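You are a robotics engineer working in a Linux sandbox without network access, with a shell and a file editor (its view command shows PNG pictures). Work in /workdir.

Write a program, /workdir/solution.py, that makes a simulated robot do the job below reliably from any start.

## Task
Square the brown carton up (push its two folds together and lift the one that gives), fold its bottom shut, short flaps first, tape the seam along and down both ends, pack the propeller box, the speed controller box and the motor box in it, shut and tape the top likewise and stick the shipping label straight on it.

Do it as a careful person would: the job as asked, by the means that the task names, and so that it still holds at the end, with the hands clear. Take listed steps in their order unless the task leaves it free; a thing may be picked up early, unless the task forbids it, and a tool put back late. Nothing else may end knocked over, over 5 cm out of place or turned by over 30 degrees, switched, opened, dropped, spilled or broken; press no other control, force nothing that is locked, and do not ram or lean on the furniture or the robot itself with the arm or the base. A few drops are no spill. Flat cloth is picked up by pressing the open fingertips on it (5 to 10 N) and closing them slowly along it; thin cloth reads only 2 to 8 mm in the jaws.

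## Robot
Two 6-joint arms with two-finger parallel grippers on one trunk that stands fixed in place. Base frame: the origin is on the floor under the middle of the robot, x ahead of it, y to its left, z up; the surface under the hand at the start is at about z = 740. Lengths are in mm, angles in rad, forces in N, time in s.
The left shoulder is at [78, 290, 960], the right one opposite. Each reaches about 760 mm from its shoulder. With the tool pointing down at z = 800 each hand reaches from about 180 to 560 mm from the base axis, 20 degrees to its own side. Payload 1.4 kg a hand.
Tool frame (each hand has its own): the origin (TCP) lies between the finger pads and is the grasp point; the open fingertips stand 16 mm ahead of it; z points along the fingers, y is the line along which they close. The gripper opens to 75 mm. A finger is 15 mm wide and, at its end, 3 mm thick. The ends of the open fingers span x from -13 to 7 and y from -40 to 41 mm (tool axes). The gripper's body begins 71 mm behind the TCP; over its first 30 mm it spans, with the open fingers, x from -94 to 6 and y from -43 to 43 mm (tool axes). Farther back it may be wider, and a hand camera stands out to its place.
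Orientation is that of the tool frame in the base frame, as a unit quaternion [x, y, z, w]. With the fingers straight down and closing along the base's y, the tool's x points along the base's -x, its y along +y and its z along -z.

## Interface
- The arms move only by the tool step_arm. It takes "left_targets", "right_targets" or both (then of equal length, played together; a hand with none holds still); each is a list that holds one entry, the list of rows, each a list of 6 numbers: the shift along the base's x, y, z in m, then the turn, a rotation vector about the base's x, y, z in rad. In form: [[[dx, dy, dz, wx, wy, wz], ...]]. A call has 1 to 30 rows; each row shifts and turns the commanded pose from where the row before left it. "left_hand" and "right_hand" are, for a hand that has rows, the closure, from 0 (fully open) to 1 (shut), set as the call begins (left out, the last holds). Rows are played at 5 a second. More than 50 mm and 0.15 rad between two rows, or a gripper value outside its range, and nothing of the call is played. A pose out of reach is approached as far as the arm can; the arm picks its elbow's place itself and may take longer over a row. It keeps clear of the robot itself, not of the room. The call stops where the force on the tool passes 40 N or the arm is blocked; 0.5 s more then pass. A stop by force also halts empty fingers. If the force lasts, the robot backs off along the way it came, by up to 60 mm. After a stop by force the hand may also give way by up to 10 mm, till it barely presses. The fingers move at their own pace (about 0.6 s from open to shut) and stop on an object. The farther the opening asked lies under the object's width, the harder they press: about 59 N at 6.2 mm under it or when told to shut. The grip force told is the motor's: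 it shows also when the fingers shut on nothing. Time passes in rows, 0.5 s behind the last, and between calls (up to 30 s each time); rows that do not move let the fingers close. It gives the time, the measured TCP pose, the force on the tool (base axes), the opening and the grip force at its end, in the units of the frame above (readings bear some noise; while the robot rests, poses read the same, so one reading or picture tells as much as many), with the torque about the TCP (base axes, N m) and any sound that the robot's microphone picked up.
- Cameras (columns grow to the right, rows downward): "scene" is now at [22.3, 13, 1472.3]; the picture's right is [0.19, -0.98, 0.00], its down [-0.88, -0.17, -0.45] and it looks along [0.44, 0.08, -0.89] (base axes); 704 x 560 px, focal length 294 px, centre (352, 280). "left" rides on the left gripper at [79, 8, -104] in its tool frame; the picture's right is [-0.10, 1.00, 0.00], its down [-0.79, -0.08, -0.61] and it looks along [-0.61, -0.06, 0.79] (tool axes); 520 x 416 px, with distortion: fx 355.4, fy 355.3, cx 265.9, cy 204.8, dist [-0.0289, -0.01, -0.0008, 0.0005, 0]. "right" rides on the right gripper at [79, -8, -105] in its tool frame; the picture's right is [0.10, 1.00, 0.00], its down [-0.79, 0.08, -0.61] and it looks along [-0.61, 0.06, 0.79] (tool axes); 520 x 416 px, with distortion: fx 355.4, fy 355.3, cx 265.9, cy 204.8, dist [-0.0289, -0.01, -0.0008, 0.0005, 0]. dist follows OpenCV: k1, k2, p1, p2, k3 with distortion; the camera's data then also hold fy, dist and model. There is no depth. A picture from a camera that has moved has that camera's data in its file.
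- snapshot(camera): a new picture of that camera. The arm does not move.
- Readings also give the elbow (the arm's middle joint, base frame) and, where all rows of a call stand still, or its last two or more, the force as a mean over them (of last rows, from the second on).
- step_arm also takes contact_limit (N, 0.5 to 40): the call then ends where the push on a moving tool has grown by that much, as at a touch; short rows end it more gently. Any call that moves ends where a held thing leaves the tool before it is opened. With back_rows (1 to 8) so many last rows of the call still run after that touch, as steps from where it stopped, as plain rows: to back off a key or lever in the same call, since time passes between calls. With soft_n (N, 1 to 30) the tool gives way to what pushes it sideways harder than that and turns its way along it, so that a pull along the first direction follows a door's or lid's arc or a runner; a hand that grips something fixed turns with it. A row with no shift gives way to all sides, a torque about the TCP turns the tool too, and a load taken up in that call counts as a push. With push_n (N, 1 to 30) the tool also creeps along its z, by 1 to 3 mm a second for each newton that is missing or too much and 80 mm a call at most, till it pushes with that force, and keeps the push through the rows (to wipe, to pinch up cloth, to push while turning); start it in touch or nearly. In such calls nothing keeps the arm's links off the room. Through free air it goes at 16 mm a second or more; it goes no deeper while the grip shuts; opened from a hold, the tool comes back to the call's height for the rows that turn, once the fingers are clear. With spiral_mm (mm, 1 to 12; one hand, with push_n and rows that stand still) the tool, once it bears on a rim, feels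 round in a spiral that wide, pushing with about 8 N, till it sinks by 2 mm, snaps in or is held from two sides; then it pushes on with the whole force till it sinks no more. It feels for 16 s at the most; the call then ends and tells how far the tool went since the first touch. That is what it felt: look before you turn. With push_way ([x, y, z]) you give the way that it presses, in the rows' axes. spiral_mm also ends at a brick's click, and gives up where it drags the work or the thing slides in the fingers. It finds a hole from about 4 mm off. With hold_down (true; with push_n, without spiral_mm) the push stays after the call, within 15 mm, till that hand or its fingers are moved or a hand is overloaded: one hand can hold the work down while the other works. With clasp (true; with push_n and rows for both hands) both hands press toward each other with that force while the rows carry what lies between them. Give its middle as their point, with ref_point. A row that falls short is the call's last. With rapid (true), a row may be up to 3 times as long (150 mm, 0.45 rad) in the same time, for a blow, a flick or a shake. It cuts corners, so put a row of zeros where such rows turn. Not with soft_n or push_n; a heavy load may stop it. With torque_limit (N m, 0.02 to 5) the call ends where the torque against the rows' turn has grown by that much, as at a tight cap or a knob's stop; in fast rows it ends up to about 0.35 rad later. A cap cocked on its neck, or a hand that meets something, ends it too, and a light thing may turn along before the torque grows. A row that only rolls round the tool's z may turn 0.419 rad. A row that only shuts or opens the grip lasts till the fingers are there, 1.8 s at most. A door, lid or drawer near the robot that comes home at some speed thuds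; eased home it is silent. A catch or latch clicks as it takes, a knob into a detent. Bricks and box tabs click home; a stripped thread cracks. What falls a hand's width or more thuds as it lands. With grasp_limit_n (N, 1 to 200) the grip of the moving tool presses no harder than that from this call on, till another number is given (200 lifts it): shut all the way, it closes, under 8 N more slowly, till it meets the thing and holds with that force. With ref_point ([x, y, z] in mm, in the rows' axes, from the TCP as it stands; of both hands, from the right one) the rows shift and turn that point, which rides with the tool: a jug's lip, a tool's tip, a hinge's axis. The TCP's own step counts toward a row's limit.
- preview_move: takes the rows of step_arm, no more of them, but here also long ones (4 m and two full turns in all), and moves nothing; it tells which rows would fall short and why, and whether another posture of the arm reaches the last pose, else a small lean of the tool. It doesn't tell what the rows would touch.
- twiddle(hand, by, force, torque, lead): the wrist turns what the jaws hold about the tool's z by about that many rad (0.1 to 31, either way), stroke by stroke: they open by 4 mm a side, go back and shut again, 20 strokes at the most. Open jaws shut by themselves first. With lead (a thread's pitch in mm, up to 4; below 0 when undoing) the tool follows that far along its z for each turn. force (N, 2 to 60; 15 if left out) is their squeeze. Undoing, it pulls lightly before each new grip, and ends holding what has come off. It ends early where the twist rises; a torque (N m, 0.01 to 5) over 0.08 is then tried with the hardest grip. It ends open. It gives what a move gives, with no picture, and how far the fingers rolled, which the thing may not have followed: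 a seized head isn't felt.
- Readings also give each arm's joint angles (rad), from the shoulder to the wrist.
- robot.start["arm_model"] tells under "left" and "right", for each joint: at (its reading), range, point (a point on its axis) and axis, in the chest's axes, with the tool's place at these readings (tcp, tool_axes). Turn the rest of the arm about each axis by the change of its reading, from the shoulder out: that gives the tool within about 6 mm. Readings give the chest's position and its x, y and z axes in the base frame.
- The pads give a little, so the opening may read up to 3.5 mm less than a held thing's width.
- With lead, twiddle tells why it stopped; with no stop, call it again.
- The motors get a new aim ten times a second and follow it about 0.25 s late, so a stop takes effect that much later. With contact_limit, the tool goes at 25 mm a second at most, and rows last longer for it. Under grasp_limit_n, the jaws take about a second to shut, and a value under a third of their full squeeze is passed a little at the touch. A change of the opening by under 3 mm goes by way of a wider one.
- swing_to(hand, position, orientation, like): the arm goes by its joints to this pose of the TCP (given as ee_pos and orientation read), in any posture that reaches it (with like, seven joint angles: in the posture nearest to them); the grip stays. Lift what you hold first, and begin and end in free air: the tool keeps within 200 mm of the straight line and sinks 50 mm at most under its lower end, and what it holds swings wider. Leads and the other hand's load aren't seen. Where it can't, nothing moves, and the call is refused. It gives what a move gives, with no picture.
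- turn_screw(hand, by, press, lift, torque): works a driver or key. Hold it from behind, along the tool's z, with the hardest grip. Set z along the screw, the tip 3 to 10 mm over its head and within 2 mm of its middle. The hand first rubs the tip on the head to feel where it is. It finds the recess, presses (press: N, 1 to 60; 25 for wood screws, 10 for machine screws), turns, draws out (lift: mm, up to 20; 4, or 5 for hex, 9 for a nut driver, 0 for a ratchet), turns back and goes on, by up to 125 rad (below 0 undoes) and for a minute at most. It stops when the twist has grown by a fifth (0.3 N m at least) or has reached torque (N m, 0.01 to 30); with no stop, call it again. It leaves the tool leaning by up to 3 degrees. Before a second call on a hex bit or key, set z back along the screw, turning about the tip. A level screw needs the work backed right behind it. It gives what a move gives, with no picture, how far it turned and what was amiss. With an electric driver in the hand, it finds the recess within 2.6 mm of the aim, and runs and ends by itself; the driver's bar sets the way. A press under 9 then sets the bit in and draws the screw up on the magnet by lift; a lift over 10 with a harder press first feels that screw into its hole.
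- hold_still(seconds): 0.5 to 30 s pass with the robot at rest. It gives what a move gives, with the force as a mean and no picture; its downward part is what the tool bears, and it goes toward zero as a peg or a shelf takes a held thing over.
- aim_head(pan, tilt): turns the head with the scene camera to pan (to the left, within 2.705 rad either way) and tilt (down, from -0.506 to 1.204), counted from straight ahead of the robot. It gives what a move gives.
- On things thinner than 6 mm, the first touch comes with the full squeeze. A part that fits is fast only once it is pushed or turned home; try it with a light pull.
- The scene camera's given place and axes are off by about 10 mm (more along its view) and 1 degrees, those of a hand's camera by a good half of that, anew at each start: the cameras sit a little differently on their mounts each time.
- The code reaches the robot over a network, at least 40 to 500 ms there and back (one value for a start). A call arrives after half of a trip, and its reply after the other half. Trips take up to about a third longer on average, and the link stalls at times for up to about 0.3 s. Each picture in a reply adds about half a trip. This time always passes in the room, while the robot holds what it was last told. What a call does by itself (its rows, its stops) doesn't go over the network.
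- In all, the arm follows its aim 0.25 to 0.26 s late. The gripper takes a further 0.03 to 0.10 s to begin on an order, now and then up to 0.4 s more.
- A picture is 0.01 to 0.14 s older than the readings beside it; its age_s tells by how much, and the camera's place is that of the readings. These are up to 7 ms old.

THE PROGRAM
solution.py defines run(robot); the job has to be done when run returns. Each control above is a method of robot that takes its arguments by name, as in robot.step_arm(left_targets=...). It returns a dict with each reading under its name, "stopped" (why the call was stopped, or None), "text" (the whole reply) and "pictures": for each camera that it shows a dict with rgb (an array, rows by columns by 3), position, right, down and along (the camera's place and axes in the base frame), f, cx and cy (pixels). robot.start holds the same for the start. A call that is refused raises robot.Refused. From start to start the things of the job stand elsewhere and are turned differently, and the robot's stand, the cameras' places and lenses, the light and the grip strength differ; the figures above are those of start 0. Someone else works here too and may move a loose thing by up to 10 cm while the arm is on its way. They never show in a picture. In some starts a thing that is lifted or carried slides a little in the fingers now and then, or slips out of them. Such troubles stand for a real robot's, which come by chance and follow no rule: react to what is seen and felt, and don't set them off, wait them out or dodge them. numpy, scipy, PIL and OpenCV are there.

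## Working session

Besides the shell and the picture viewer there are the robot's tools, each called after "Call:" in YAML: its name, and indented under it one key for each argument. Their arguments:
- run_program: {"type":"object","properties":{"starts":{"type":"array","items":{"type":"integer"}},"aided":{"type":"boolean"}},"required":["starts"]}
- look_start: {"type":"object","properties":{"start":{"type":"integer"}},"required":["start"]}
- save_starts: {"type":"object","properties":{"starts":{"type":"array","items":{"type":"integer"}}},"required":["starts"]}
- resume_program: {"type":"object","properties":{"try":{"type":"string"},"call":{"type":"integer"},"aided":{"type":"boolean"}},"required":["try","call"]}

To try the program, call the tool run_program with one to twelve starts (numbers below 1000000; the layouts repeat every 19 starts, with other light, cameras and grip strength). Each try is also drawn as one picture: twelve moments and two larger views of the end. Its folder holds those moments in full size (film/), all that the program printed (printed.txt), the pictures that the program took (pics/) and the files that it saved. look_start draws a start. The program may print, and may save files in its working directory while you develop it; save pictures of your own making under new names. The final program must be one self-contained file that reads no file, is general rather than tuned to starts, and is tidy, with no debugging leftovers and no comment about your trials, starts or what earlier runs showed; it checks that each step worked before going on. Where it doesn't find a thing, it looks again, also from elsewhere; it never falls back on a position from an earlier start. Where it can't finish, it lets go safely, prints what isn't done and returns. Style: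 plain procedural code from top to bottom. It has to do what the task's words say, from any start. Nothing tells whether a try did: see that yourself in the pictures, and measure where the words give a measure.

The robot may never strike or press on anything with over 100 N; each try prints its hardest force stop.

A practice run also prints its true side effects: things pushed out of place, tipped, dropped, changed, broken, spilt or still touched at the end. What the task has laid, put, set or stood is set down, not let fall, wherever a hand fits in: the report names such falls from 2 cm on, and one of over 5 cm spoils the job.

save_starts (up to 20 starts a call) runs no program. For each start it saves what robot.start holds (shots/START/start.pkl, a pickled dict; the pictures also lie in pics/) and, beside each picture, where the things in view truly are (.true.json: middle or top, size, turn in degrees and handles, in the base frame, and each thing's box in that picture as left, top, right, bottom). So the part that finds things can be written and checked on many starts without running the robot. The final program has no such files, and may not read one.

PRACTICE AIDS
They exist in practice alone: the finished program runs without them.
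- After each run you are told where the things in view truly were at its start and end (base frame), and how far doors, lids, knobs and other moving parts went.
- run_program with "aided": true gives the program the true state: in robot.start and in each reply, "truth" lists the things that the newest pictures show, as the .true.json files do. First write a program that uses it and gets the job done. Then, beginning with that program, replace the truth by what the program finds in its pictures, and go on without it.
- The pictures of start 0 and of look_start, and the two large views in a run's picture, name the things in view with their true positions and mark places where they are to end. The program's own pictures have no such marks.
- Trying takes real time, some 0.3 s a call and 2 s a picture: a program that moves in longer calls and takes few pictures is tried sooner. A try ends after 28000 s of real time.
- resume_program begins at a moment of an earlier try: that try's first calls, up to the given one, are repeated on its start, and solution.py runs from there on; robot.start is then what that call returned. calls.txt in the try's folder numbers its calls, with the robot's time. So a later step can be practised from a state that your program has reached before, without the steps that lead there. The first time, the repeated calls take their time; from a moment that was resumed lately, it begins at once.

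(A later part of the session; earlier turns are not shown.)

Call:
run_program:
  starts: [0]
  aided: true

```text
start 0: the program ran to its end; ended at 46 s after 31 calls; force stops 0; side effects: none; picture: runs/002_start0/film.png
truly, at the start (base frame, mm): brown carton middle [365.0, -80.0, 742.0], turned -90.0 degrees; propeller box middle [365.0, 155.0, 754.0], turned -93.0 degrees; brown carton inside top [323.0, -80.0, 813.0], turned -90.0 degrees; speed controller box middle [222.0, 278.0, 753.0], turned 2.0 degrees; motor box middle [237.0, 108.0, 761.0], turned -65.0 degrees; shipping label middle [468.0, 150.0, 815.0], turned -90.0 degrees; brown carton left bottom flap middle [285.0, -45.0, 748.0], turned to 0.0 degrees (shut 90.0, open 0.0); brown carton left wall middle [365.0, -45.0, 748.0], turned to 2.0 degrees (shut 90.0, open 0.0); brown carton front bottom flap middle [281.0, -80.0, 742.0], turned to 0.0 degrees (shut 90.0, open 0.0); brown carton left top flap middle [445.0, -45.0, 748.0], turned to 0.0 degrees (shut 90.0, open 0.0); brown carton front top flap middle [449.0, -80.0, 742.0], turned to 0.0 degrees (shut 90.0, open 0.0); brown carton back bottom flap middle [281.0, -220.0, 751.0], turned to 0.0 degrees (shut 90.0, open 0.0); brown carton back wall middle [365.0, -220.0, 751.0], turned to 178.0 degrees (shut 90.0, open 0.0); brown carton back top flap middle [449.0, -220.0, 751.0], turned to 0.0 degrees (shut 90.0, open 0.0); label feeder middle [501.0, 150.0, 777.0], turned -90.0 degrees; carton leaflet middle [699.0, -150.0, 873.0], turned -90.0 degrees
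truly, at the end (base frame, mm): brown carton middle [365.0, -80.0, 742.0], turned -90.0 degrees; propeller box middle [365.0, 155.0, 754.0], turned -93.0 degrees; brown carton inside top [323.0, -80.0, 813.0], turned -90.0 degrees; speed controller box middle [222.0, 278.0, 753.0], turned 2.0 degrees; motor box middle [237.0, 108.0, 761.0], turned -65.0 degrees; shipping label middle [468.0, 150.0, 815.0], turned -90.0 degrees; red tape gun middle [389.0, -441.0, 769.0], turned 10.0 degrees; label feeder middle [501.0, 150.0, 777.0], turned -90.0 degrees; brown carton right wall middle [365.0, -255.0, 744.0], turned to 2.0 degrees (shut 90.0, open 0.0); brown carton right top flap middle [445.0, -255.0, 744.0], turned to -0.0 degrees (shut 90.0, open 0.0); brown carton right bottom flap middle [285.0, -255.0, 744.0], turned to -0.0 degrees (shut 90.0, open 0.0); brown carton back wall middle [365.0, -220.0, 751.0], turned to 178.0 degrees (shut 90.0, open 0.0); brown carton back top flap middle [449.0, -220.0, 751.0], turned to 0.0 degrees (shut 90.0, open 0.0); brown carton back bottom flap middle [281.0, -220.0, 751.0], turned to 0.0 degrees (shut 90.0, open 0.0); brown carton left top flap middle [445.0, -45.0, 748.0], turned to 0.0 degrees (shut 90.0, open 0.0); brown carton left wall middle [365.0, -45.0, 748.0], turned to 2.0 degrees (shut 90.0, open 0.0)
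truly, parts that move: brown carton left bottom flap turns from 90 (shut) to 0 (open) degrees: 0 at the start, 0 to 0 on the way, 0 at the end; brown carton left wall turns from 90 (shut) to 0 (open) degrees: 2 at the start, 2 to 2 on the way, 2 at the end; brown carton front bottom flap turns from 90 (shut) to 0 (open) degrees: 0 at the start, 0 to 0 on the way, 0 at the end; brown carton left top flap turns from 90 (shut) to 0 (open) degrees: 0 at the start, 0 to 0 on the way, 0 at the end; brown carton front top flap turns from 90 (shut) to 0 (open) degrees: 0 at the start, 0 to 0 on the way, 0 at the end; brown carton back bottom flap turns from 90 (shut) to 0 (open) degrees: 0 at the start, 0 to 0 on the way, 0 at the end; brown carton back wall turns from 90 (shut) to 0 (open) degrees: 178 at the start, 178 to 178 on the way, 178 at the end; brown carton back top flap turns from 90 (shut) to 0 (open) degrees: 0 at the start, 0 to 0 on the way, 0 at the end
idth', 'right_gripper_force', 'right_joint angles', 'right_elbow', "left joints allow a turn about the tool's z of", 'chest position', 'chest axes', 'head pan, tilt', 'truth', 'pictures']) dict_keys([])
time: 3.1
left_ee_pos: [300.6, 295.2, 1000.9]
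left_orientation: [-0.002, 1.0, -0.002, -0.011]
left_ft_force: [4.7, -0.4, 2.2]
left_mean force: [4.36, -0.4, 2.54]
left_moment: [0.03, 0.03, 0.06]
left_width: 75.0
left_gripper_force: 0.0
left_joint angles: [0.016, 0.068, 0.0, 1.676, 1.419, 1.567, 0.019]
left_elbow: [98.1, 298.8, 1222.9]
right_ee_pos: [321.7, -80.4, 954.1]
right_orientation: [-0.008, 1.0, 0.0, 0.0]
right_ft_force: [-0.3, -0.3, -0.2]
right_mean force: [-0.46, -0.15, -0.14]
right_moment: [-0.02, -0.02, 0.01]
right_width: 75.0
right_gripper_force: 0.1
right_joint angles: [0.625, 0.407, 0.0, 1.435, 1.299, 1.571, 0.609]
right_elbow: [161.0, -227.0, 1202.0]
left joints allow a turn about the tool's z of: [2.094, -2.094]
chest position: [0.1, -0.0, 959.9]
chest axes: [[1.0, 0.0, 0.0], [0.0, 1.0, 0.0], [0.0, 0.0, 1.0]]
head pan, tilt: [0.188, 1.105]
right to [ 430 -150  960] got [ 423.2 -148.9  952.1] aerr [-0.   3.2 -0.3] None [5.3, 3.8, 1.3]
right to [520 -60 960] got [528.9 -60.3 974.3] aerr [ 1.5 -4.4  0.7] None [-4.8, -4.2, -4.3]
right to [ 520 -250  960] got [ 518.1 -255.   945.4] aerr [-2.   2.6 -2.4] None [6.6, 1.0, 0.6]
right to [ 500 -150  880] got [ 498.1 -144.7  897.7] aerr [ 0.9 -1.1  3.5] None [0.3, 0.7, 3.1]
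right to [ 380 -300  950] got [ 384.5 -301.2  936.1] aerr [-1.7 -1.3 -2.1] None [-4.1, -0.1, -1.8]
right to [ 380 -440  900] got [ 377.7 -383.4  920. ] aerr [ -0.2 -13.1  -0.7] None [-7.2, 1.7, -0.8]
right to [ 360 -440  880] got [ 355.  -440.6  874.5] aerr [-0.1  3.4 -0.2] None [6.1, -3.4, -0.1]
right to [ 400 -380  870] got [ 404.1 -381.7  872.8] aerr [-1.4 -0.5  2.1] None [1.5, -1.0, 0.6]
right to [ 480 -400  850] got [ 480.9 -398.   854.2] aerr [-1.6 -1.4  1.2] None [-6.4, 3.0, -0.6]
right to [ 480 -480  870] got [ 477.5 -477.9  857. ] aerr [-0.9  1.2 -4. ] None [8.5, -2.0, -0.1]
right to [ 380 -480  870] got [ 380.7 -482.8  876.8] aerr [-0.  -0.3  0.5] None [4.7, -1.0, -1.3]
left to [420 150 900] got [415.  150.8 902.8] aerr [-0.7 -0.5 -1.4] None [-5.8, 2.4, -1.8]
left to [380 150 830] got [367.8 155.5 817. ] aerr [ 1.2  5.  -0.1] None [4.6, -1.7, -2.4]
left to [380 200 900] got [408.5 192.5 915.7] aerr [-0.7 -9.3  2.6] None [-4.9, 1.2, -1.4]
left to [470 250 850] got [456.9 251.3 851.5] aerr [4.6 0.1 1.2] None [-3.5, 0.9, 0.3]
```

```bash
cd /workdir; ls runs/002_start0 runs/002_start0/*/; head -c 3000 runs/002_start0/printed.txt; cat runs/002_start0/calls.txt | head; ls
```

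```text
runs/002_start0:
calls.txt
feed0.png
feed1.png
feed2.png
film
film.png
gun0.png
gun1.png
gun2.png
gun3.png
gun4.png
gun5.png
leaf0.png
leaf1.png
leaf2.png
leaf3.png
pics
printed.txt
scene.png
solution.py

runs/002_start0/film/:
00_0s.png
01_5s.png
02_10s.png
03_10s.png
04_15s.png
05_23s.png
06_31s.png
07_36s.png
08_44s.png
09_44s.png
10_45s.png
11_46s.png

runs/002_start0/pics/:
000_left.json
000_left.png
000_right.json
000_right.png
000_scene.json
000_scene.png
005_right.json
005_right.png
007_right.json
007_right.png
010_right.json
010_right.png
012_right.json
012_right.png
016_right.json
016_right.png
018_right.json
018_right.png
021_right.json
021_right.png
023_right.json
023_right.png
026_right.json
026_right.png
028_right.json
028_right.png
031_left.json
031_left.png
033_left.json
033_left.png
037_left.json
037_left.png
038_scene.json
038_scene.png
dict_keys(['stopped', 'text', 'time', 'left_ee_pos', 'left_orientation', 'left_ft_force', 'left_moment', 'left_width', 'left_gripper_force', 'left_joint angles', 'left_elbow', 'right_ee_pos', 'right_orientation', 'right_ft_force', 'right_moment', 'right_width', 'right_gripper_force', 'right_joint angles', 'right_elbow', 'chest position', 'chest axes', 'head pan, tilt', 'truth', 'pictures', 'arm_model'])
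[{'name': 'brown carton', 'centre': [365.0, -80.0, 742.0], 'size': [210.0, 96.0, 4.0], 'yaw': -90.0, 'tilt': 0, 'foot_top_z': [740.0, 743.0]}, {'name': 'propeller box', 'centre': [365.0, 155.0, 754.0], 'size': [140.0, 44.0, 28.0], 'yaw': -93.0, 'tilt': 0, 'foot_top_z': [740.0, 768.0]}, {'name': 'brown carton inside', 'top': [323.0, -80.0, 813.0], 'size': [198.0, 128.0], 'yaw': -90.0}, {'name': 'speed controller box', 'centre': [222.0, 278.0, 753.0], 'size': [78.0, 50.0, 26.0], 'yaw': 2.0, 'tilt': 0, 'foot_top_z': [740.0, 766.0]}, {'name': 'motor box', 'centre': [237.0, 108.0, 761.0], 'size': [56.0, 56.0, 42.0], 'yaw': -65.0, 'tilt': 0, 'foot_top_z': [740.0, 782.0]}, {'name': 'shipping label', 'centre': [468.0, 150.0, 815.0], 'size': [60.0, 100.0, 0.0], 'yaw': -90.0, 'tilt': 0, 'foot_top_z': [814.0, 816.0]}, {'name': 'brown carton left bottom flap', 'centre': [285.0, -45.0, 748.0], 'handles': [[258.0, -67.0, 749.0]], 'moves': 'turns', 'axis': [0.0, -1.0, 0.03], 'pivot': [321.0, -45.0, 748.0], 'now': 0.0, 'shut_open': [90.0, 0.0]}, {'name': 'brown carton left wall', 'centre': [365.0, -45.0, 748.0], 'moves': 'turns', 'axis': [-1.0, 0.0, 0.0], 'pivot': [365.0, -115.0, 749.0], 'now': 2.0, 'shut_open': [90.0, 0.0]}, {'name': 'brown carton front bottom flap', 'centre': [281.0, -80.0, 742.0], 'handles': [[254.0, -46.0, 742.0]], 'moves': 'turns', 'axis': [0.0, 1.0, 0.0], 'pivot': [317.0, -80.0, 742.0], 'now': 0.0, 'shut_open': [90.0, 0.0]}, {'name': 'brown carton left top flap', 'centre': [445.0, -45.0, 748.0], 'handles': [[472.0, -45.0, 748.0]], 'moves': 'turns', 'axis': [0.0, 1.0, -0.03], 'pivot': [409.0, -45.0, 748.0], 'now': 0.0, 'shut_open': [90.0, 0.0]}, {'name': 'brown carton front top flap', 'centre': [449.0, -80.0, 742.0], 'handles': [[476.0, -80.0, 742.0]], 'moves': 'turns',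 'axis': [0.0, -1.0, 0.0], 'pivot': [413.0, -80.0, 742.0], 'now': 0.0, 'shut_open': [90.0, 0.0]}, {'name': 'brown carton back bottom flap', 'centre': [281.0, -220.0, 751.0], 'handles': [[254.0, -254.0, 751.0]], 'moves': 'turns', 'axis': [0.0, -1.0, 0.0], 'pivot': [317.0, -220.0, 751.0], 'now': 0.0, 'shut_open': [90.0, 0.0]}, {'name': 'brown carton back wall', 'centre': [365.0, -220.0, 751.0], 'moves': 'turns', 'axis': [-1.0, 0.0, 0.0], 'pivot': [365.0, -325.0, 749.0], 'now': 178.0, 'shut_open': [90.0, 0.0]}, {'name': 'brown carton back top flap', 'centre': [449.0, -220.0, 751.0], 'handles': [[476.0, -220.0, 751.0]], 'moves': 'turns', 'axis': [0.0, 1.0, 0.0], 'pivot': [413.0, -220.0, 751.0], 'now': 0.0, 'shut_open': [90.0, 0.0]}, {'name': 'label feeder', 'centre': [501.0, 150.01 1.8 s step_arm
2 3.1 s step_arm
3 5.1 s step_arm
4 5.5 s snapshot
5 7.5 s step_arm
6 8.0 s snapshot
7 10.2 s step_arm
8 10.6 s snapshot
9 12.6 s step_arm
10 13.0 s snapshot
dev
pics
runs
shots
solution.py
start0
```

View /workdir/runs/002_start0/film.png

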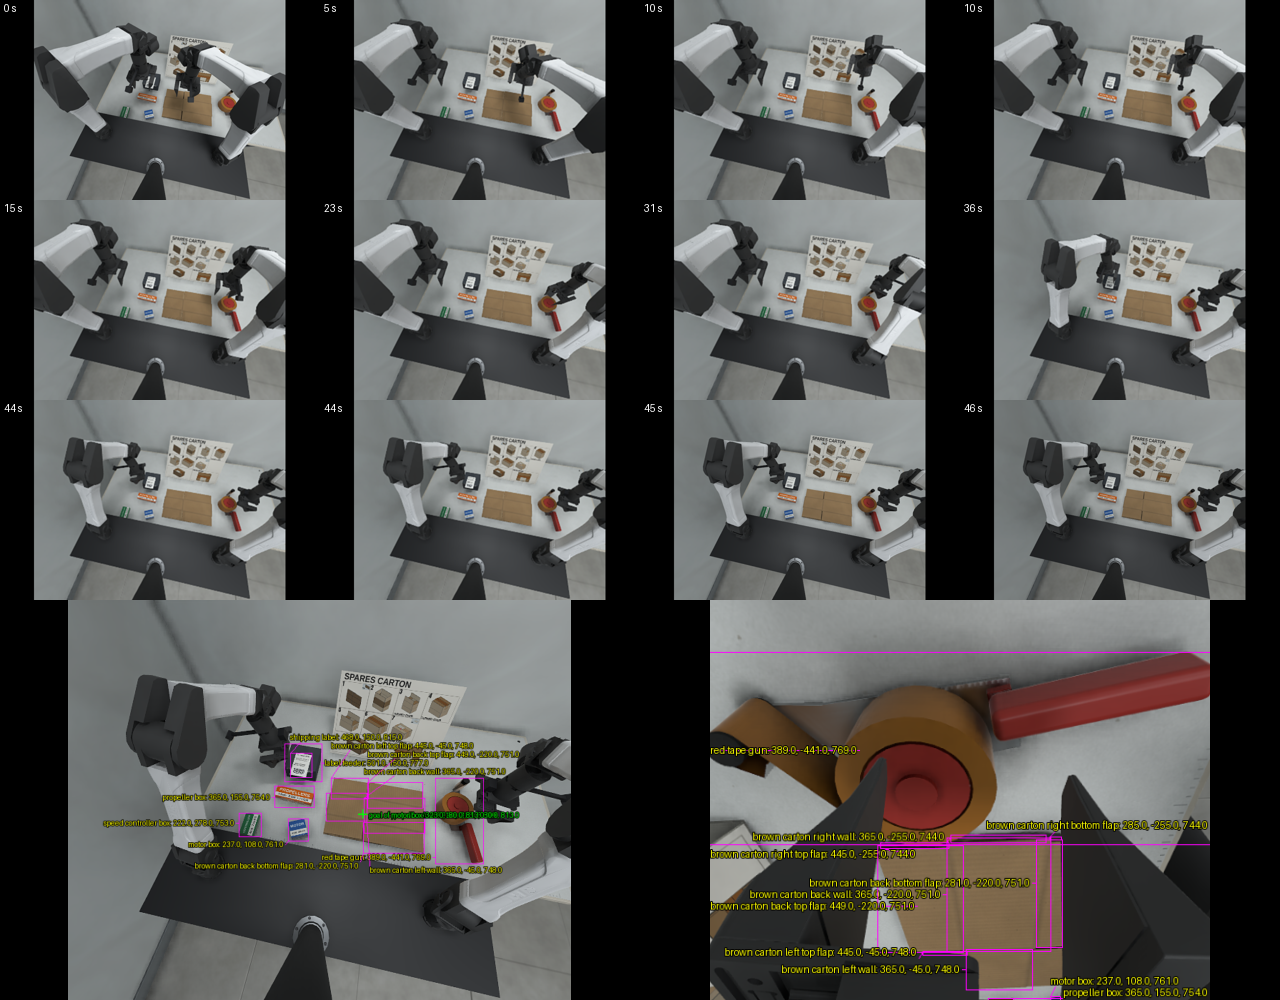

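```bash
cd /workdir; cat > dev/mont.py <<'EOF'
import sys, cv2, numpy as np, os
# usage: mont.py out cols scale files...
out,cols,sc=sys.argv[1],int(sys.argv[2]),float(sys.argv[3])
ims=[]
for f in sys.argv[4:]:
    rot=f.endswith('@'); f=f.rstrip('@')
    im=cv2.imread(f)
    if rot: im=im[::-1,::-1].copy()
    im=cv2.resize(im,None,fx=sc,fy=sc,interpolation=cv2.INTER_CUBIC if sc>1 else cv2.INTER_AREA)
    cv2.putText(im,os.path.basename(f)[:-4],(3,14),0,0.5,(0,255,255),1)
    ims.append(im)
H=max(i.shape[0] for i in ims); W=max(i.shape[1] for i in ims)
ims=[cv2.copyMakeBorder(i,0,H-i.shape[0],0,W-i.shape[1],0) for i in ims]
while len(ims)%cols: ims.append(np.zeros_like(ims[0]))
cv2.imwrite(out,np.vstack([np.hstack(ims[i:i+cols]) for i in range(0,len(ims),cols)]))
EOF
cd runs/002_start0; python3 ../../dev/mont.py /tmp/a.png 2 1.6 leaf0.png@ leaf1.png@ leaf2.png@ leaf3.png@;  python3 ../../dev/mont.py /tmp/b.png 3 1.2 gun?.png feed?.png
```

```text
(no output)
```

View /tmp/a.png

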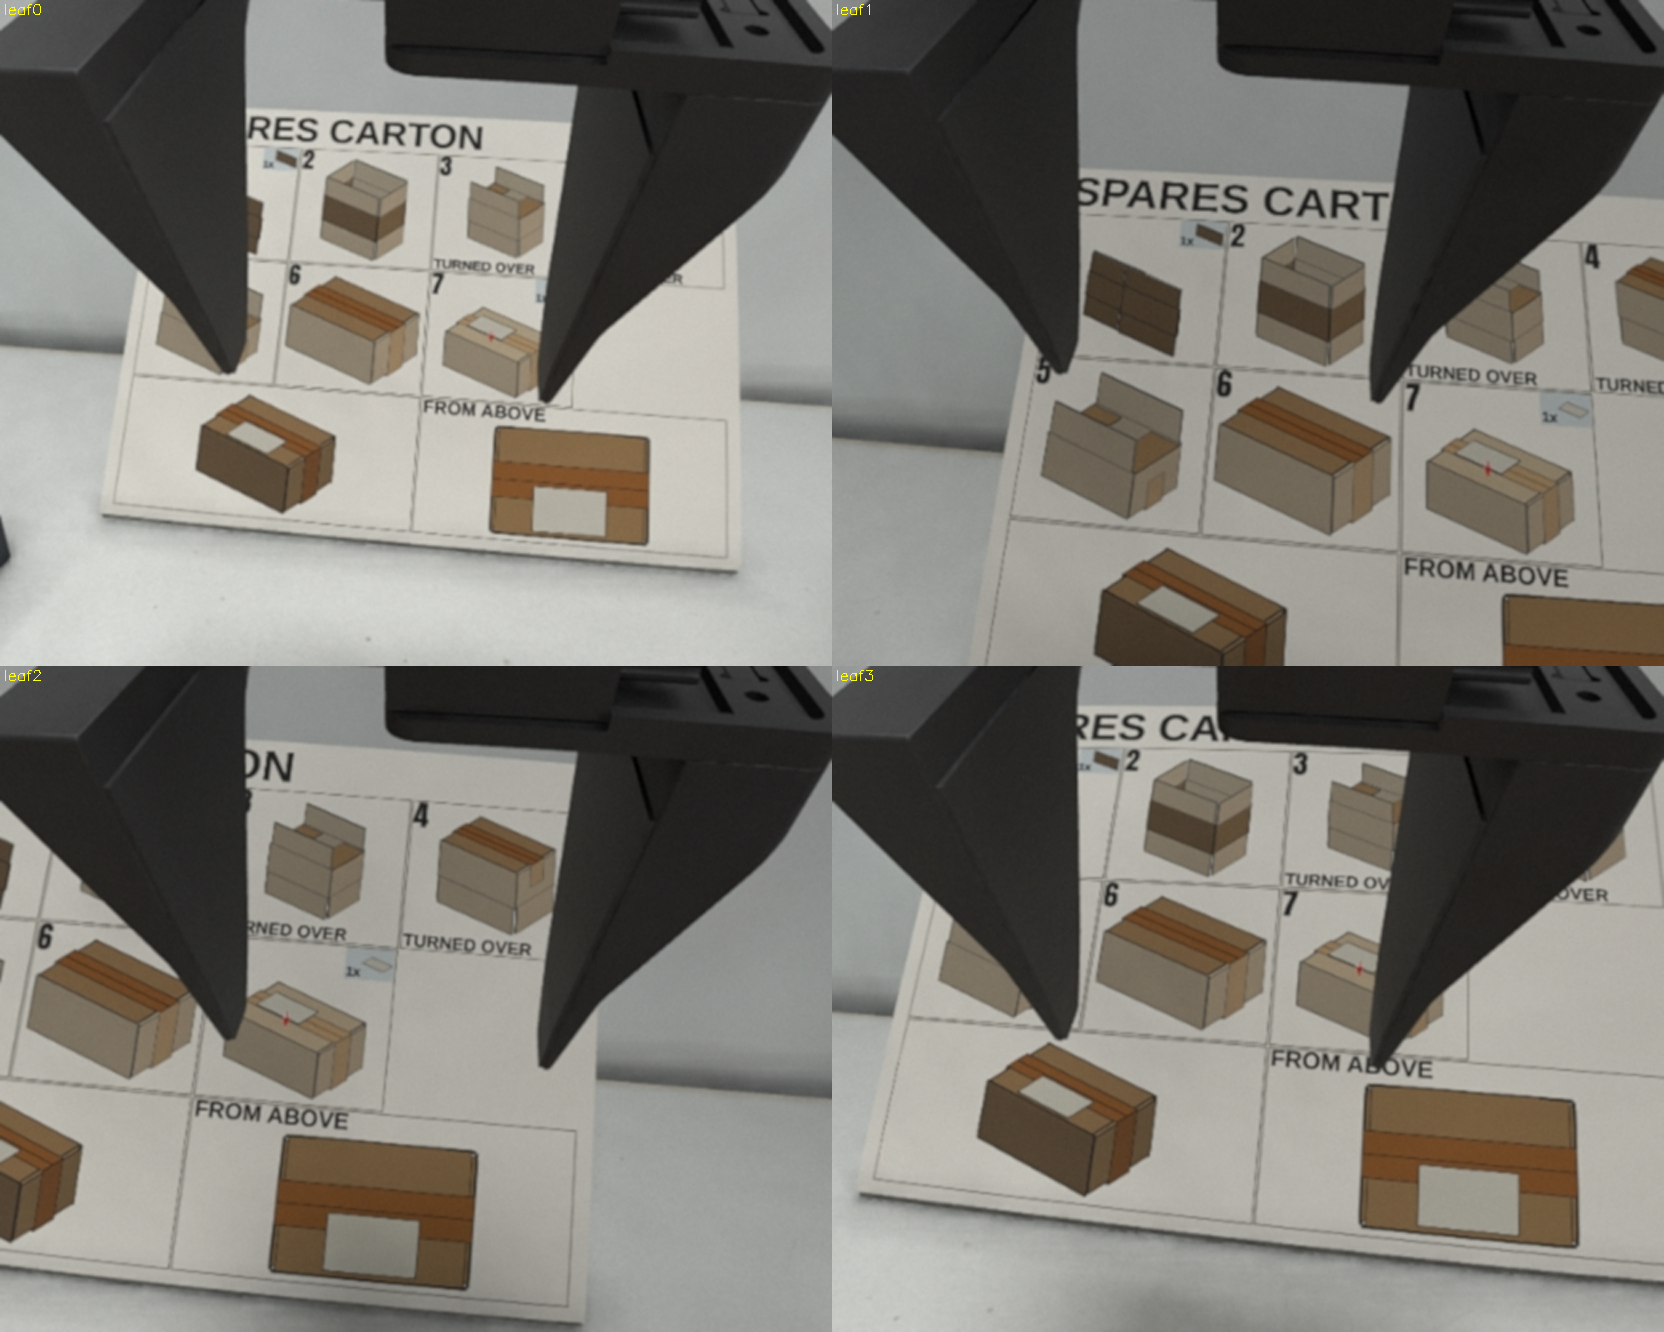

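View /tmp/b.png

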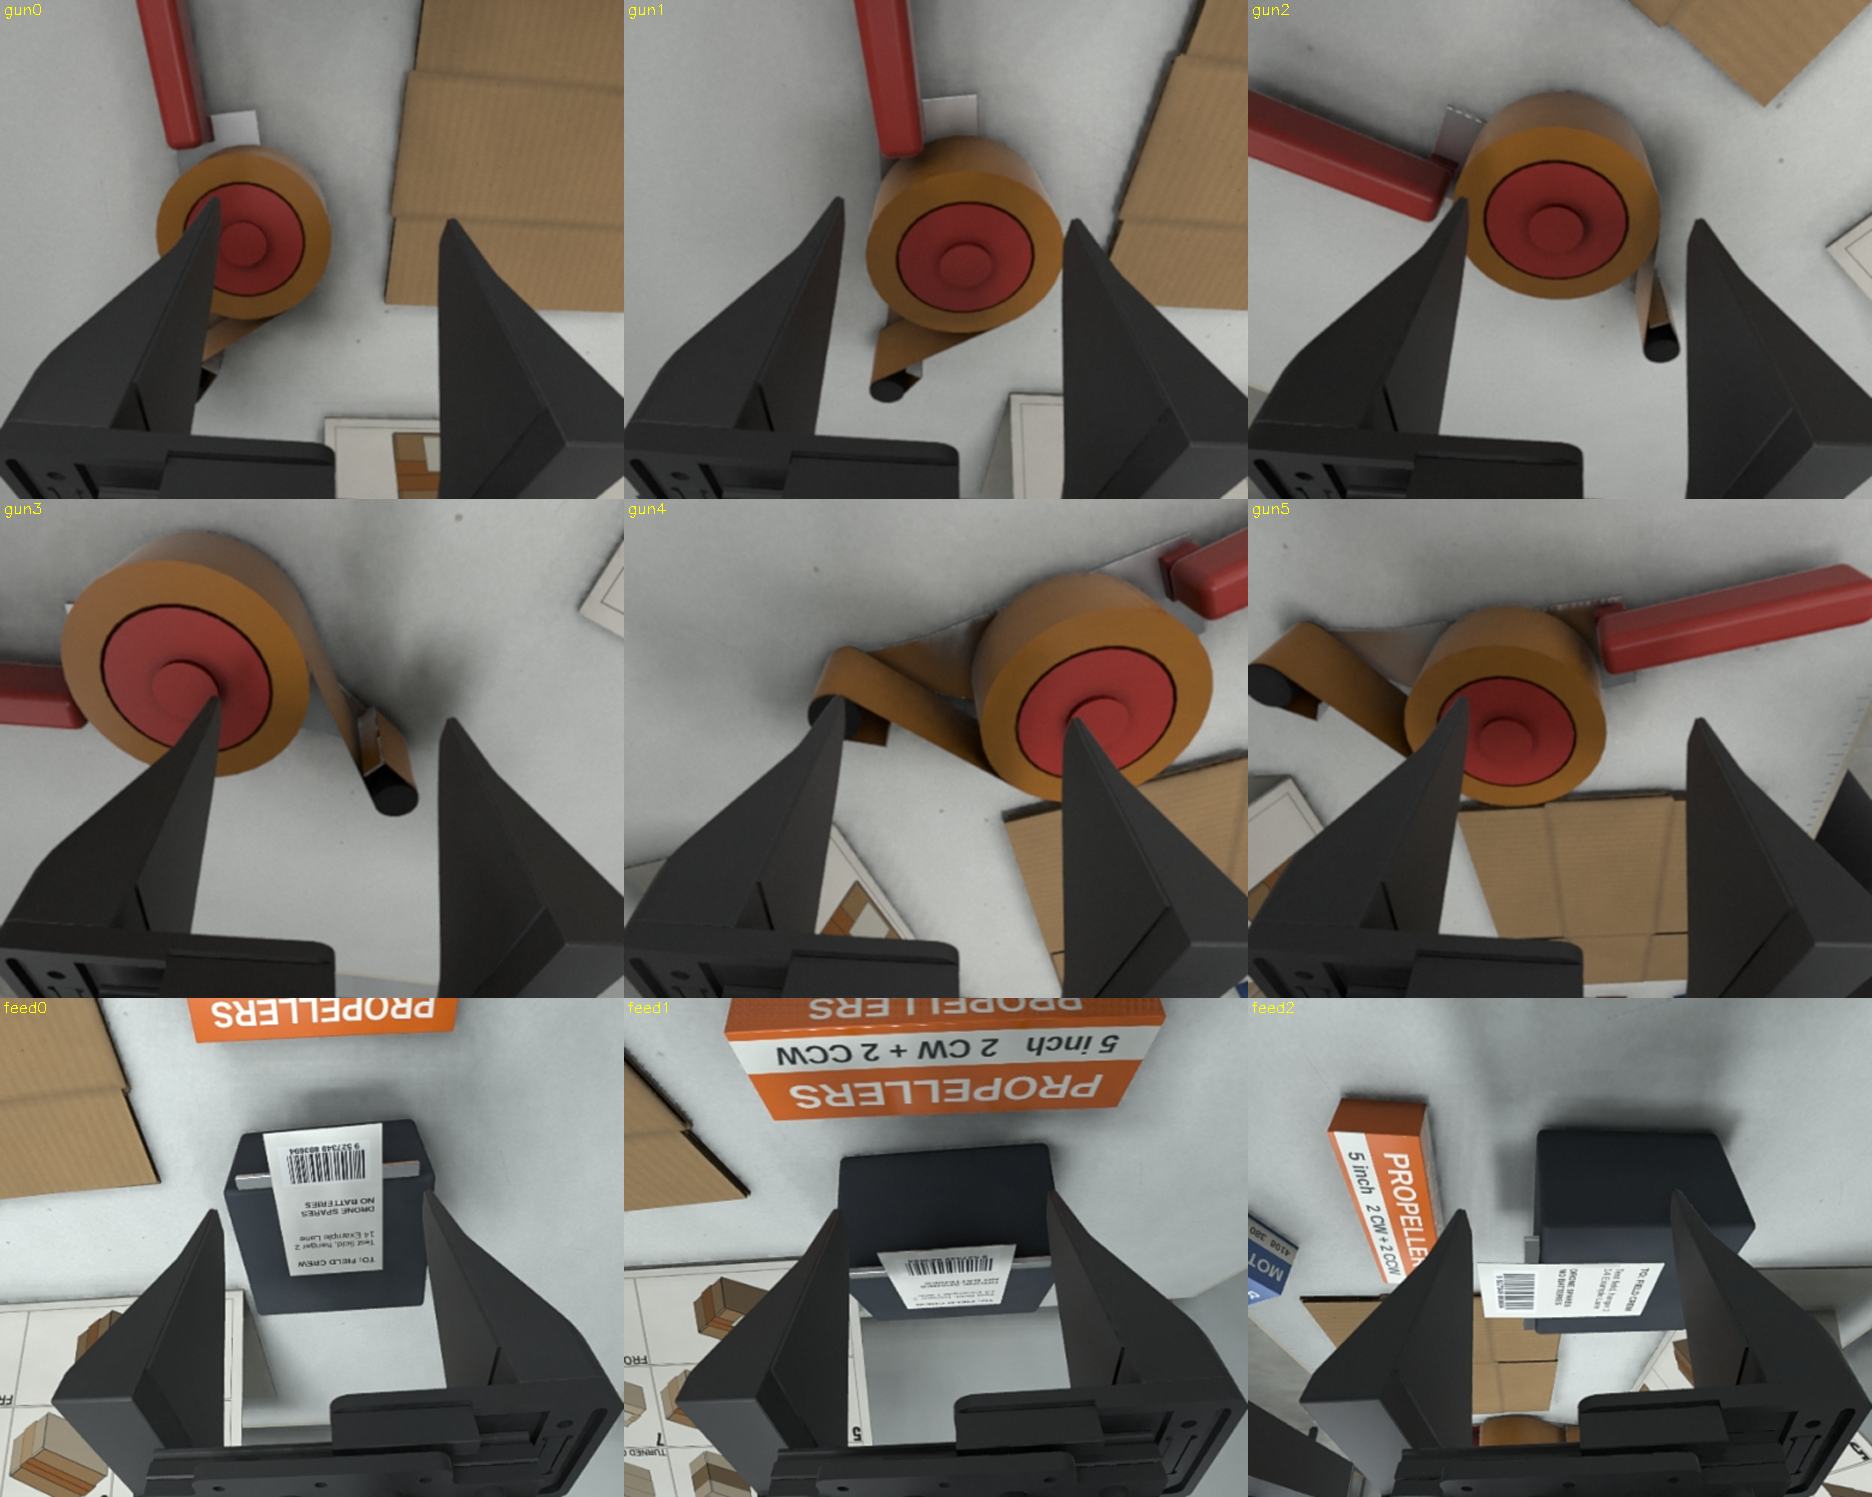

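```bash
cd /workdir; cat > dev/kin.py <<'EOF'
import numpy as np
from scipy.spatial.transform import Rotation as Rot
DEG=np.pi/180
def Rx(a): c,s=np.cos(a),np.sin(a); return np.array([[1,0,0],[0,c,-s],[0,s,c]])
def Ry(a): c,s=np.cos(a),np.sin(a); return np.array([[c,0,s],[0,1,0],[-s,0,c]])
def Rz(a): c,s=np.cos(a),np.sin(a); return np.array([[c,-s,0],[s,c,0],[0,0,1]])
DOWN=np.diag([-1.,1.,-1.])
SIDE={'left':-1,'right':1}
UPPER,FORE,BEND,WRIST=264.0,252.2,0.2402,74.0
TOOL=np.array([44.6,0,166.2])
LO=np.array([-2.58309,-1.53589,0.03491,-1.53589,0.03491,-2.05949])
HI=np.array([3.01942,2.05949,3.05433,1.53589,3.10669,2.05949])
def chain(h,q):
    s=SIDE[h]; Y=Rz(s*q[0]); b=np.array([60.,-300.*s,960.])
    d=lambda a: Y@np.array([np.sin(a),0,np.cos(a)])
    p2=b+20*Y[:,0]; p3=p2+UPPER*d(q[1]); p4=p3+FORE*d(q[1]+q[2]-BEND)
    R4=Y@Ry(q[1]+q[2]+q[3]); p5=p4+WRIST*R4[:,2]
    R=R4@Rx(s*(q[4]-np.pi/2))@Rz(s*q[5])
    pts=np.array([b,p2,p3,p4,p5,p5]); ax=np.array([[0,0,s],Y[:,1],Y[:,1],Y[:,1],s*R4[:,0],s*R[:,2]])
    return p5+R@TOOL,R,pts,ax
def fk(h,q): return chain(h,q)[:2]
def jac(h,q):
    p,R,pts,ax=chain(h,q)
    return np.vstack([np.cross(ax,p-pts).T/1000,ax.T])
def ik(h,p,R):
    s=SIDE[h]; w=np.asarray(p,float)-R@TOOL-np.array([60.,-300.*s,960.])
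    psi=np.arctan2(w[1],w[0]); M=Rz(-psi)@R
    a=np.arcsin(np.clip(-M[1,2],-1,1)); th=np.arctan2(M[0,2],M[2,2]); b=np.arctan2(M[1,0],M[1,1])
    th=(th+0.6)%(2*np.pi)-0.6
    r=np.hypot(w[0],w[1])-20-WRIST*np.sin(th); z=w[2]-WRIST*np.cos(th)
    D=np.hypot(r,z); c=(D*D-UPPER**2-FORE**2)/(2*UPPER*FORE)
    e=np.arccos(np.clip(c,-1,1))
    q2=np.arctan2(r,z)-np.arctan2(FORE*np.sin(e),UPPER+FORE*np.cos(e))
    q=np.array([s*psi,q2,e+BEND,th-q2-e-BEND,s*a+np.pi/2,s*b])
    margin=min(np.min(q-LO),np.min(HI-q),(UPPER+FORE-D)/100)
    return q,margin
def q6(q7): return np.array([q7[i] for i in (0,1,3,4,5,6)],float)
EOF
cat > /tmp/t.py <<'EOF'
import sys,pickle; sys.path.insert(0,'dev')
from kin import *
np.set_printoptions(precision=3,suppress=True,linewidth=200)
for i in range(19):
    d=pickle.load(open(f'shots/{i}/start.pkl','rb'))
    print(i,d['chest position'],d['head pan, tilt'],'f',d['pictures']['scene']['f'],d['pictures']['scene']['position'],d['pictures']['left']['f'],d['pictures']['right']['f'], 'dist' in d['pictures']['scene'])
    for h in ('left','right'):
        q=q6(d['arm_model'][h]['at']); p,R=fk(h,q)
        Rm=Rot.from_quat(d[h+'_orientation']).as_matrix()
        print('    ',h,d[h+'_ee_pos'],(p-d[h+'_ee_pos']).round(1),(Rot.from_matrix(R@Rm.T).as_rotvec()/DEG).round(1),q.round(2),np.abs(ik(h,p,R)[0]-q).max().round(4),d[h+'_width'])
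EOF
python3 /tmp/t.py
```

```text
0 [0.1, -0.0, 959.9] [0.188, 1.105] f 294.1 [  22.3   13.  1472.3] 355.4 355.4 False
     left [299.9, 144.8, 1002.7] [-0.6 -0.  -0. ] [-0.1 -0.1 -0. ] [0.49 0.2  1.51 1.43 1.56 0.49] 0.0 75.0
     right [321.8, -80.5, 954.1] [-0.6 -0.   0.3] [ 0. -0. -0.] [0.62 0.41 1.43 1.3  1.57 0.61] 0.0 75.0
1 [-0.0, -0.2, 959.9] [-0.003, 1.033] f 277.7 [  29.3   -0.3 1477.6] 355.4 355.4 False
     left [307.6, 123.7, 954.8] [-0.7 -0.1  0. ] [-0.1 -0.1 -0. ] [0.54 0.26 1.63 1.25 1.56 0.53] 0.0 75.1
     right [342.0, -194.1, 953.9] [-0.5  0.1  0.1] [ 0.  -0.1 -0. ] [0.31 0.27 1.62 1.25 1.56 0.3 ] 0.0 75.1
2 [-0.1, 0.1, 959.9] [-0.283, 0.955] f 280.4 [  31.9  -22.7 1483.7] 355.4 355.4 False
     left [276.8, 444.6, 1008.4] [-0.8  0.1  0.1] [ 0.  -0.   0.1] [-0.5   0.11  1.6   1.43  1.58 -0.49] 0.0 75.1
     right [331.4, -212.7, 975.8] [-0.8 -0.1  0.2] [-0.1 -0.1  0.1] [0.27 0.21 1.61 1.32 1.56 0.26] 0.0 75.1
3 [0.1, -0.0, 959.9] [-0.03, 1.012] f 363.8 [  36.    -2.3 1471.2] 355.4 355.4 False
     left [316.4, 98.5, 954.7] [-0.4  0.1  0. ] [-0.1 -0.1  0. ] [0.59 0.35 1.52 1.28 1.56 0.57] 0.0 74.9
     right [297.3, -150.0, 981.9] [-0.5 -0.1  0.2] [ 0.1 -0.  -0.1] [0.48 0.18 1.62 1.34 1.56 0.48] 0.0 74.9
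4 [-0.3, -0.1, 959.9] [-0.176, 0.986] f 297.4 [  31.7  -13.8 1481.2] 355.4 355.4 False
     left [301.4, 393.0, 951.1] [-0.7  0.1  0.3] [ 0.  -0.1  0.1] [-0.31  0.13  1.8   1.22  1.58 -0.3 ] 0.0 74.9
     right [325.9, -288.1, 979.5] [-0.6 -0.1  0. ] [ 0.  -0.1 -0.1] [0.03 0.15 1.67 1.33 1.56 0.03] 0.0 74.9
5 [-0.0, 0.2, 959.9] [-0.042, 1.075] f 298.2 [  25.9   -3.1 1474.4] 355.4 355.4 False
     left [316.7, 97.8, 977.4] [-0.5  0.   0.2] [ 0.1 -0.   0. ] [0.59 0.35 1.42 1.37 1.56 0.58] 0.0 74.9
     right [357.2, -163.9, 953.6] [-0.8  0.1  0.2] [ 0.1 -0.   0. ] [0.38 0.37 1.49 1.28 1.56 0.36] 0.0 74.9
6 [0.0, 0.0, 959.9] [0.183, 1.169] f 324.1 [  17.1   11.7 1468.1] 355.4 355.4 False
     left [294.0, 161.2, 1020.5] [-0.7  0.   0.1] [-0.1 -0.   0. ] [0.47 0.15 1.5  1.48 1.58 0.46] 0.0 75.1
     right [348.6, -182.4, 953.7] [-0.7  0.1  0.1] [-0. -0. -0.] [0.34 0.31 1.57 1.26 1.56 0.33] 0.0 75.1
7 [-0.2, -0.0, 960.0] [-0.41, 1.148] f 263.8 [  14.4  -26.2 1469.4] 355.4 355.4 False
     left [305.5, 388.4, 986.2] [-0.6  0.2 -0. ] [-0.   0.1  0.1] [-0.3   0.13  1.67  1.36  1.57 -0.29] 0.0 75.0
     right [297.1, -259.1, 1016.5] [-0.6 -0.1  0.1] [ 0.1 -0.1 -0. ] [0.14 0.05 1.63 1.46 1.56 0.14] 0.0 75.0
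8 [-0.0, 0.1, 960.0] [-0.054, 1.093] f 284.5 [  24.5   -3.8 1473.3] 355.4 355.4 False
     left [340.1, 199.9, 954.1] [-0.7 -0.1  0. ] [-0.1 -0.   0. ] [0.3  0.26 1.63 1.25 1.56 0.29] 0.0 75.0
     right [254.2, -93.0, 1001.3] [-0.7 -0.1  0.2] [ 0.1  0.  -0.1] [0.71 0.17 1.56 1.41 1.56 0.7 ] 0.0 75.0
9 [0.1, -0.0, 960.0] [-0.243, 0.997] f 263.7 [  29.8  -18.7 1480.3] 355.4 355.4 False
     left [286.1, 426.3, 976.4] [-0.5 -0.   0.2] [ 0.1 -0.   0.1] [-0.43  0.11  1.73  1.32  1.58 -0.42] 0.0 75.0
     right [283.8, -173.9, 990.0] [-0.5 -0.1  0.1] [-0.1  0.  -0. ] [0.43 0.09 1.69 1.36 1.56 0.43] 0.0 75.0
10 [-0.1, -0.0, 959.8] [-0.175, 1.143] f 353.4 [  19.3  -11.5 1469.7] 355.4 355.4 False
     left [268.8, 46.7, 955.2] [-0.6 -0.2  0.1] [-0. -0. -0.] [0.79 0.33 1.54 1.27 1.58 0.78] 0.0 75.0
     right [312.7, -239.7, 953.6] [-0.5 -0.   0. ] [ 0.1 -0.  -0. ] [0.2  0.12 1.8  1.22 1.56 0.19] 0.0 75.0
11 [0.1, -0.1, 960.0] [0.168, 1.016] f 332.9 [  29.5   12.8 1478.8] 355.4 355.4 False
     left [291.2, 164.7, 982.7] [-0.7 -0.   0.3] [ 0.  0. -0.] [0.46 0.13 1.67 1.34 1.58 0.45] 0.0 75.1
     right [309.9, -121.9, 954.3] [-0.7 -0.2  0. ] [0.1 0.  0. ] [0.55 0.28 1.61 1.25 1.58 0.53] 0.0 75.1
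12 [-0.1, -0.0, 959.8] [-0.035, 1.014] f 277.2 [  30.7   -2.6 1478.9] 355.4 355.4 False
     left [323.2, 74.2, 956.5] [-0.6  0.1  0.1] [ 0.  0. -0.] [0.63 0.42 1.41 1.3  1.56 0.62] 0.0 74.9
     right [334.1, -207.2, 954.1] [-0.6 -0.   0. ] [ 0.   0.  -0.1] [0.28 0.23 1.67 1.24 1.56 0.27] 0.0 74.9
13 [-0.1, -0.1, 959.9] [-0.108, 1.012] f 355.4 [  30.5   -8.3 1479.2] 355.4 355.4 False
     left [286.9, 422.6, 987.6] [-0.6 -0.2  0. ] [ 0. -0.  0.] [-0.42  0.11  1.69  1.36  1.58 -0.41] 0.0 75.1
     right [336.2, -205.3, 974.2] [-0.7  0.1  0.3] [ 0.1 -0.  -0.1] [0.28 0.24 1.58 1.32 1.56 0.28] 0.0 75.1
14 [0.0, -0.0, 960.0] [-0.065, 0.836] f 264.3 [  42.7   -5.6 1493.7] 355.4 355.4 False
     left [298.7, 397.9, 951.2] [-0.7 -0.   0.3] [ 0.1 -0.   0. ] [-0.33  0.12  1.81  1.22  1.58 -0.32] 0.0 75.0
     right [302.3, -289.2, 1018.3] [-0.5 -0.1  0.2] [ 0.1 -0.1 -0.1] [0.03 0.06 1.61 1.47 1.56 0.03] 0.0 75.0
15 [-0.0, 0.1, 959.9] [-0.138, 1.073] f 338.9 [  25.4  -10.  1474.6] 355.4 355.4 False
     left [313.4, 109.7, 953.5] [-0.6 -0.1  0.1] [-0.1 -0.  -0. ] [0.57 0.31 1.57 1.26 1.56 0.56] 0.0 75.1
     right [342.8, -193.5, 953.7] [-0.6  0.1  0.1] [-0.   0.  -0.1] [0.31 0.28 1.61 1.25 1.56 0.3 ] 0.0 75.1
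16 [-0.0, -0.1, 960.0] [-0.061, 1.112] f 358.9 [  22.9   -4.2 1471.9] 355.4 355.4 False
     left [282.8, 427.2, 993.8] [-0.7 -0.1  0.1] [ 0.1 -0.  -0. ] [-0.44  0.1   1.67  1.39  1.58 -0.43] 0.0 75.0
     right [322.7, -226.8, 977.4] [-0.6  0.   0.2] [ 0.  -0.  -0.1] [0.23 0.16 1.66 1.32 1.56 0.22] 0.0 75.0
17 [0.1, -0.0, 960.0] [0.236, 0.991] f 326.6 [  30.2   18.3 1480.8] 355.4 355.4 False
     left [298.4, 149.9, 989.3] [-0.6 -0.2  0.1] [-0. -0. -0.] [0.49 0.18 1.59 1.36 1.57 0.48] 0.0 74.9
     right [321.6, -83.2, 954.9] [-0.7 -0.2  0. ] [-0.   0.1 -0.1] [0.62 0.4  1.45 1.3  1.57 0.6 ] 0.0 74.9
18 [-0.1, -0.1, 959.9] [-0.051, 1.093] f 319.1 [  24.5   -3.6 1473.2] 355.4 355.4 False
     left [270.5, 34.6, 955.7] [-0.7  0.1  0.1] [-0.  -0.1 -0. ] [0.81 0.37 1.49 1.28 1.57 0.79] 0.0 74.9
     right [283.4, -175.1, 1020.7] [-0.6  0.1  0.1] [-0.  -0.  -0.1] [0.43 0.1  1.56 1.48 1.56 0.43] 0.0 74.9
```

```bash
cd /workdir; sed -i 's/TOOL=np.array(\[44.6,0,166.2\])/TOOL=np.array([44.0,0,166.3])/' dev/kin.py; cat > dev/viz.py <<'EOF'
import numpy as np, cv2, json, sys
def load(f):
    f=f[:-4] if f.endswith('.png') else f
    c=json.load(open(f+'.json')); c={k:(np.array(v) if isinstance(v,list) else v) for k,v in c.items()}
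    c['rgb']=cv2.imread(f+'.png')[:,:,::-1].copy(); return c
def project(c,P):
    P=np.asarray(P,float)-c['position']
    z=P@c['along']; x=P@c['right']/z; y=P@c['down']/z
    if 'dist' in c:
        k1,k2,p1,p2,k3=c['dist']; r2=np.minimum(x*x+y*y,2); g=1+k1*r2+k2*r2*r2
        x,y=x*g+2*p1*x*y+p2*(r2+2*x*x),y*g+p1*(r2+2*y*y)+2*p2*x*y
    return np.stack([c['f']*x+c['cx'],c.get('fy',c['f'])*y+c['cy']],-1)
def ray(c,uv):
    uv=np.asarray(uv,float); x0=(uv[...,0]-c['cx'])/c['f']; y0=(uv[...,1]-c['cy'])/c.get('fy',c['f']); x,y=x0,y0
    if 'dist' in c:
        k1,k2,p1,p2,k3=c['dist']
        for _ in range(5):
            r2=x*x+y*y; g=1+k1*r2+k2*r2*r2
            x,y=(x0-2*p1*x*y-p2*(r2+2*x*x))/g,(y0-p1*(r2+2*y*y)-2*p2*x*y)/g
    return x[...,None]*c['right']+y[...,None]*c['down']+c['along']
def onplane(c,uv,z):
    d=ray(c,uv); return c['position']+d*((z-c['position'][2])/d[...,2])[...,None]
def ortho(c,z,x0,x1,y0,y1,s=2,grid=50):
    xs=np.arange(x1,x0,-1/s); ys=np.arange(y1,y0,-1/s)
    X,Y=np.meshgrid(xs,ys,indexing='ij'); uv=project(c,np.stack([X,Y,X*0+z],-1)).astype(np.float32)
    im=cv2.remap(c['rgb'][:,:,::-1].copy(),uv[...,0],uv[...,1],cv2.INTER_CUBIC)
    if grid:
        for x in range(int(np.ceil(x0/grid))*grid,int(x1),grid):
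            r=int((x1-x)*s); im[min(r,len(im)-1),::4]=(255,255,0); cv2.putText(im,str(x),(0,r-2),0,0.4,(255,0,0),1)
        for y in range(int(np.ceil(y0/grid))*grid,int(y1),grid):
            r=int((y1-y)*s); im[::4,min(r,im.shape[1]-1)]=(255,255,0); cv2.putText(im,str(y),(r+2,12),0,0.4,(255,0,0),1)
    return im
EOF
cat > /tmp/t.py <<'EOF'
import sys; sys.path.insert(0,'dev')
from viz import *
a=ortho(load('shots/18/pics/000_scene'),770,200,700,-720,-420,2)
b=ortho(load('runs/002_start0/pics/007_right'),770,200,700,-590,-290,2)
b=ortho(load('runs/002_start0/pics/018_right'),785,150,650,-590,-290,2)
c=ortho(load('shots/15/pics/000_scene'),770,250,750,-690,-390,2)
cv2.imwrite('/tmp/a.png',np.hstack([a,b,c]))
EOF
python3 /tmp/t.py
```

```text
(no output)
```

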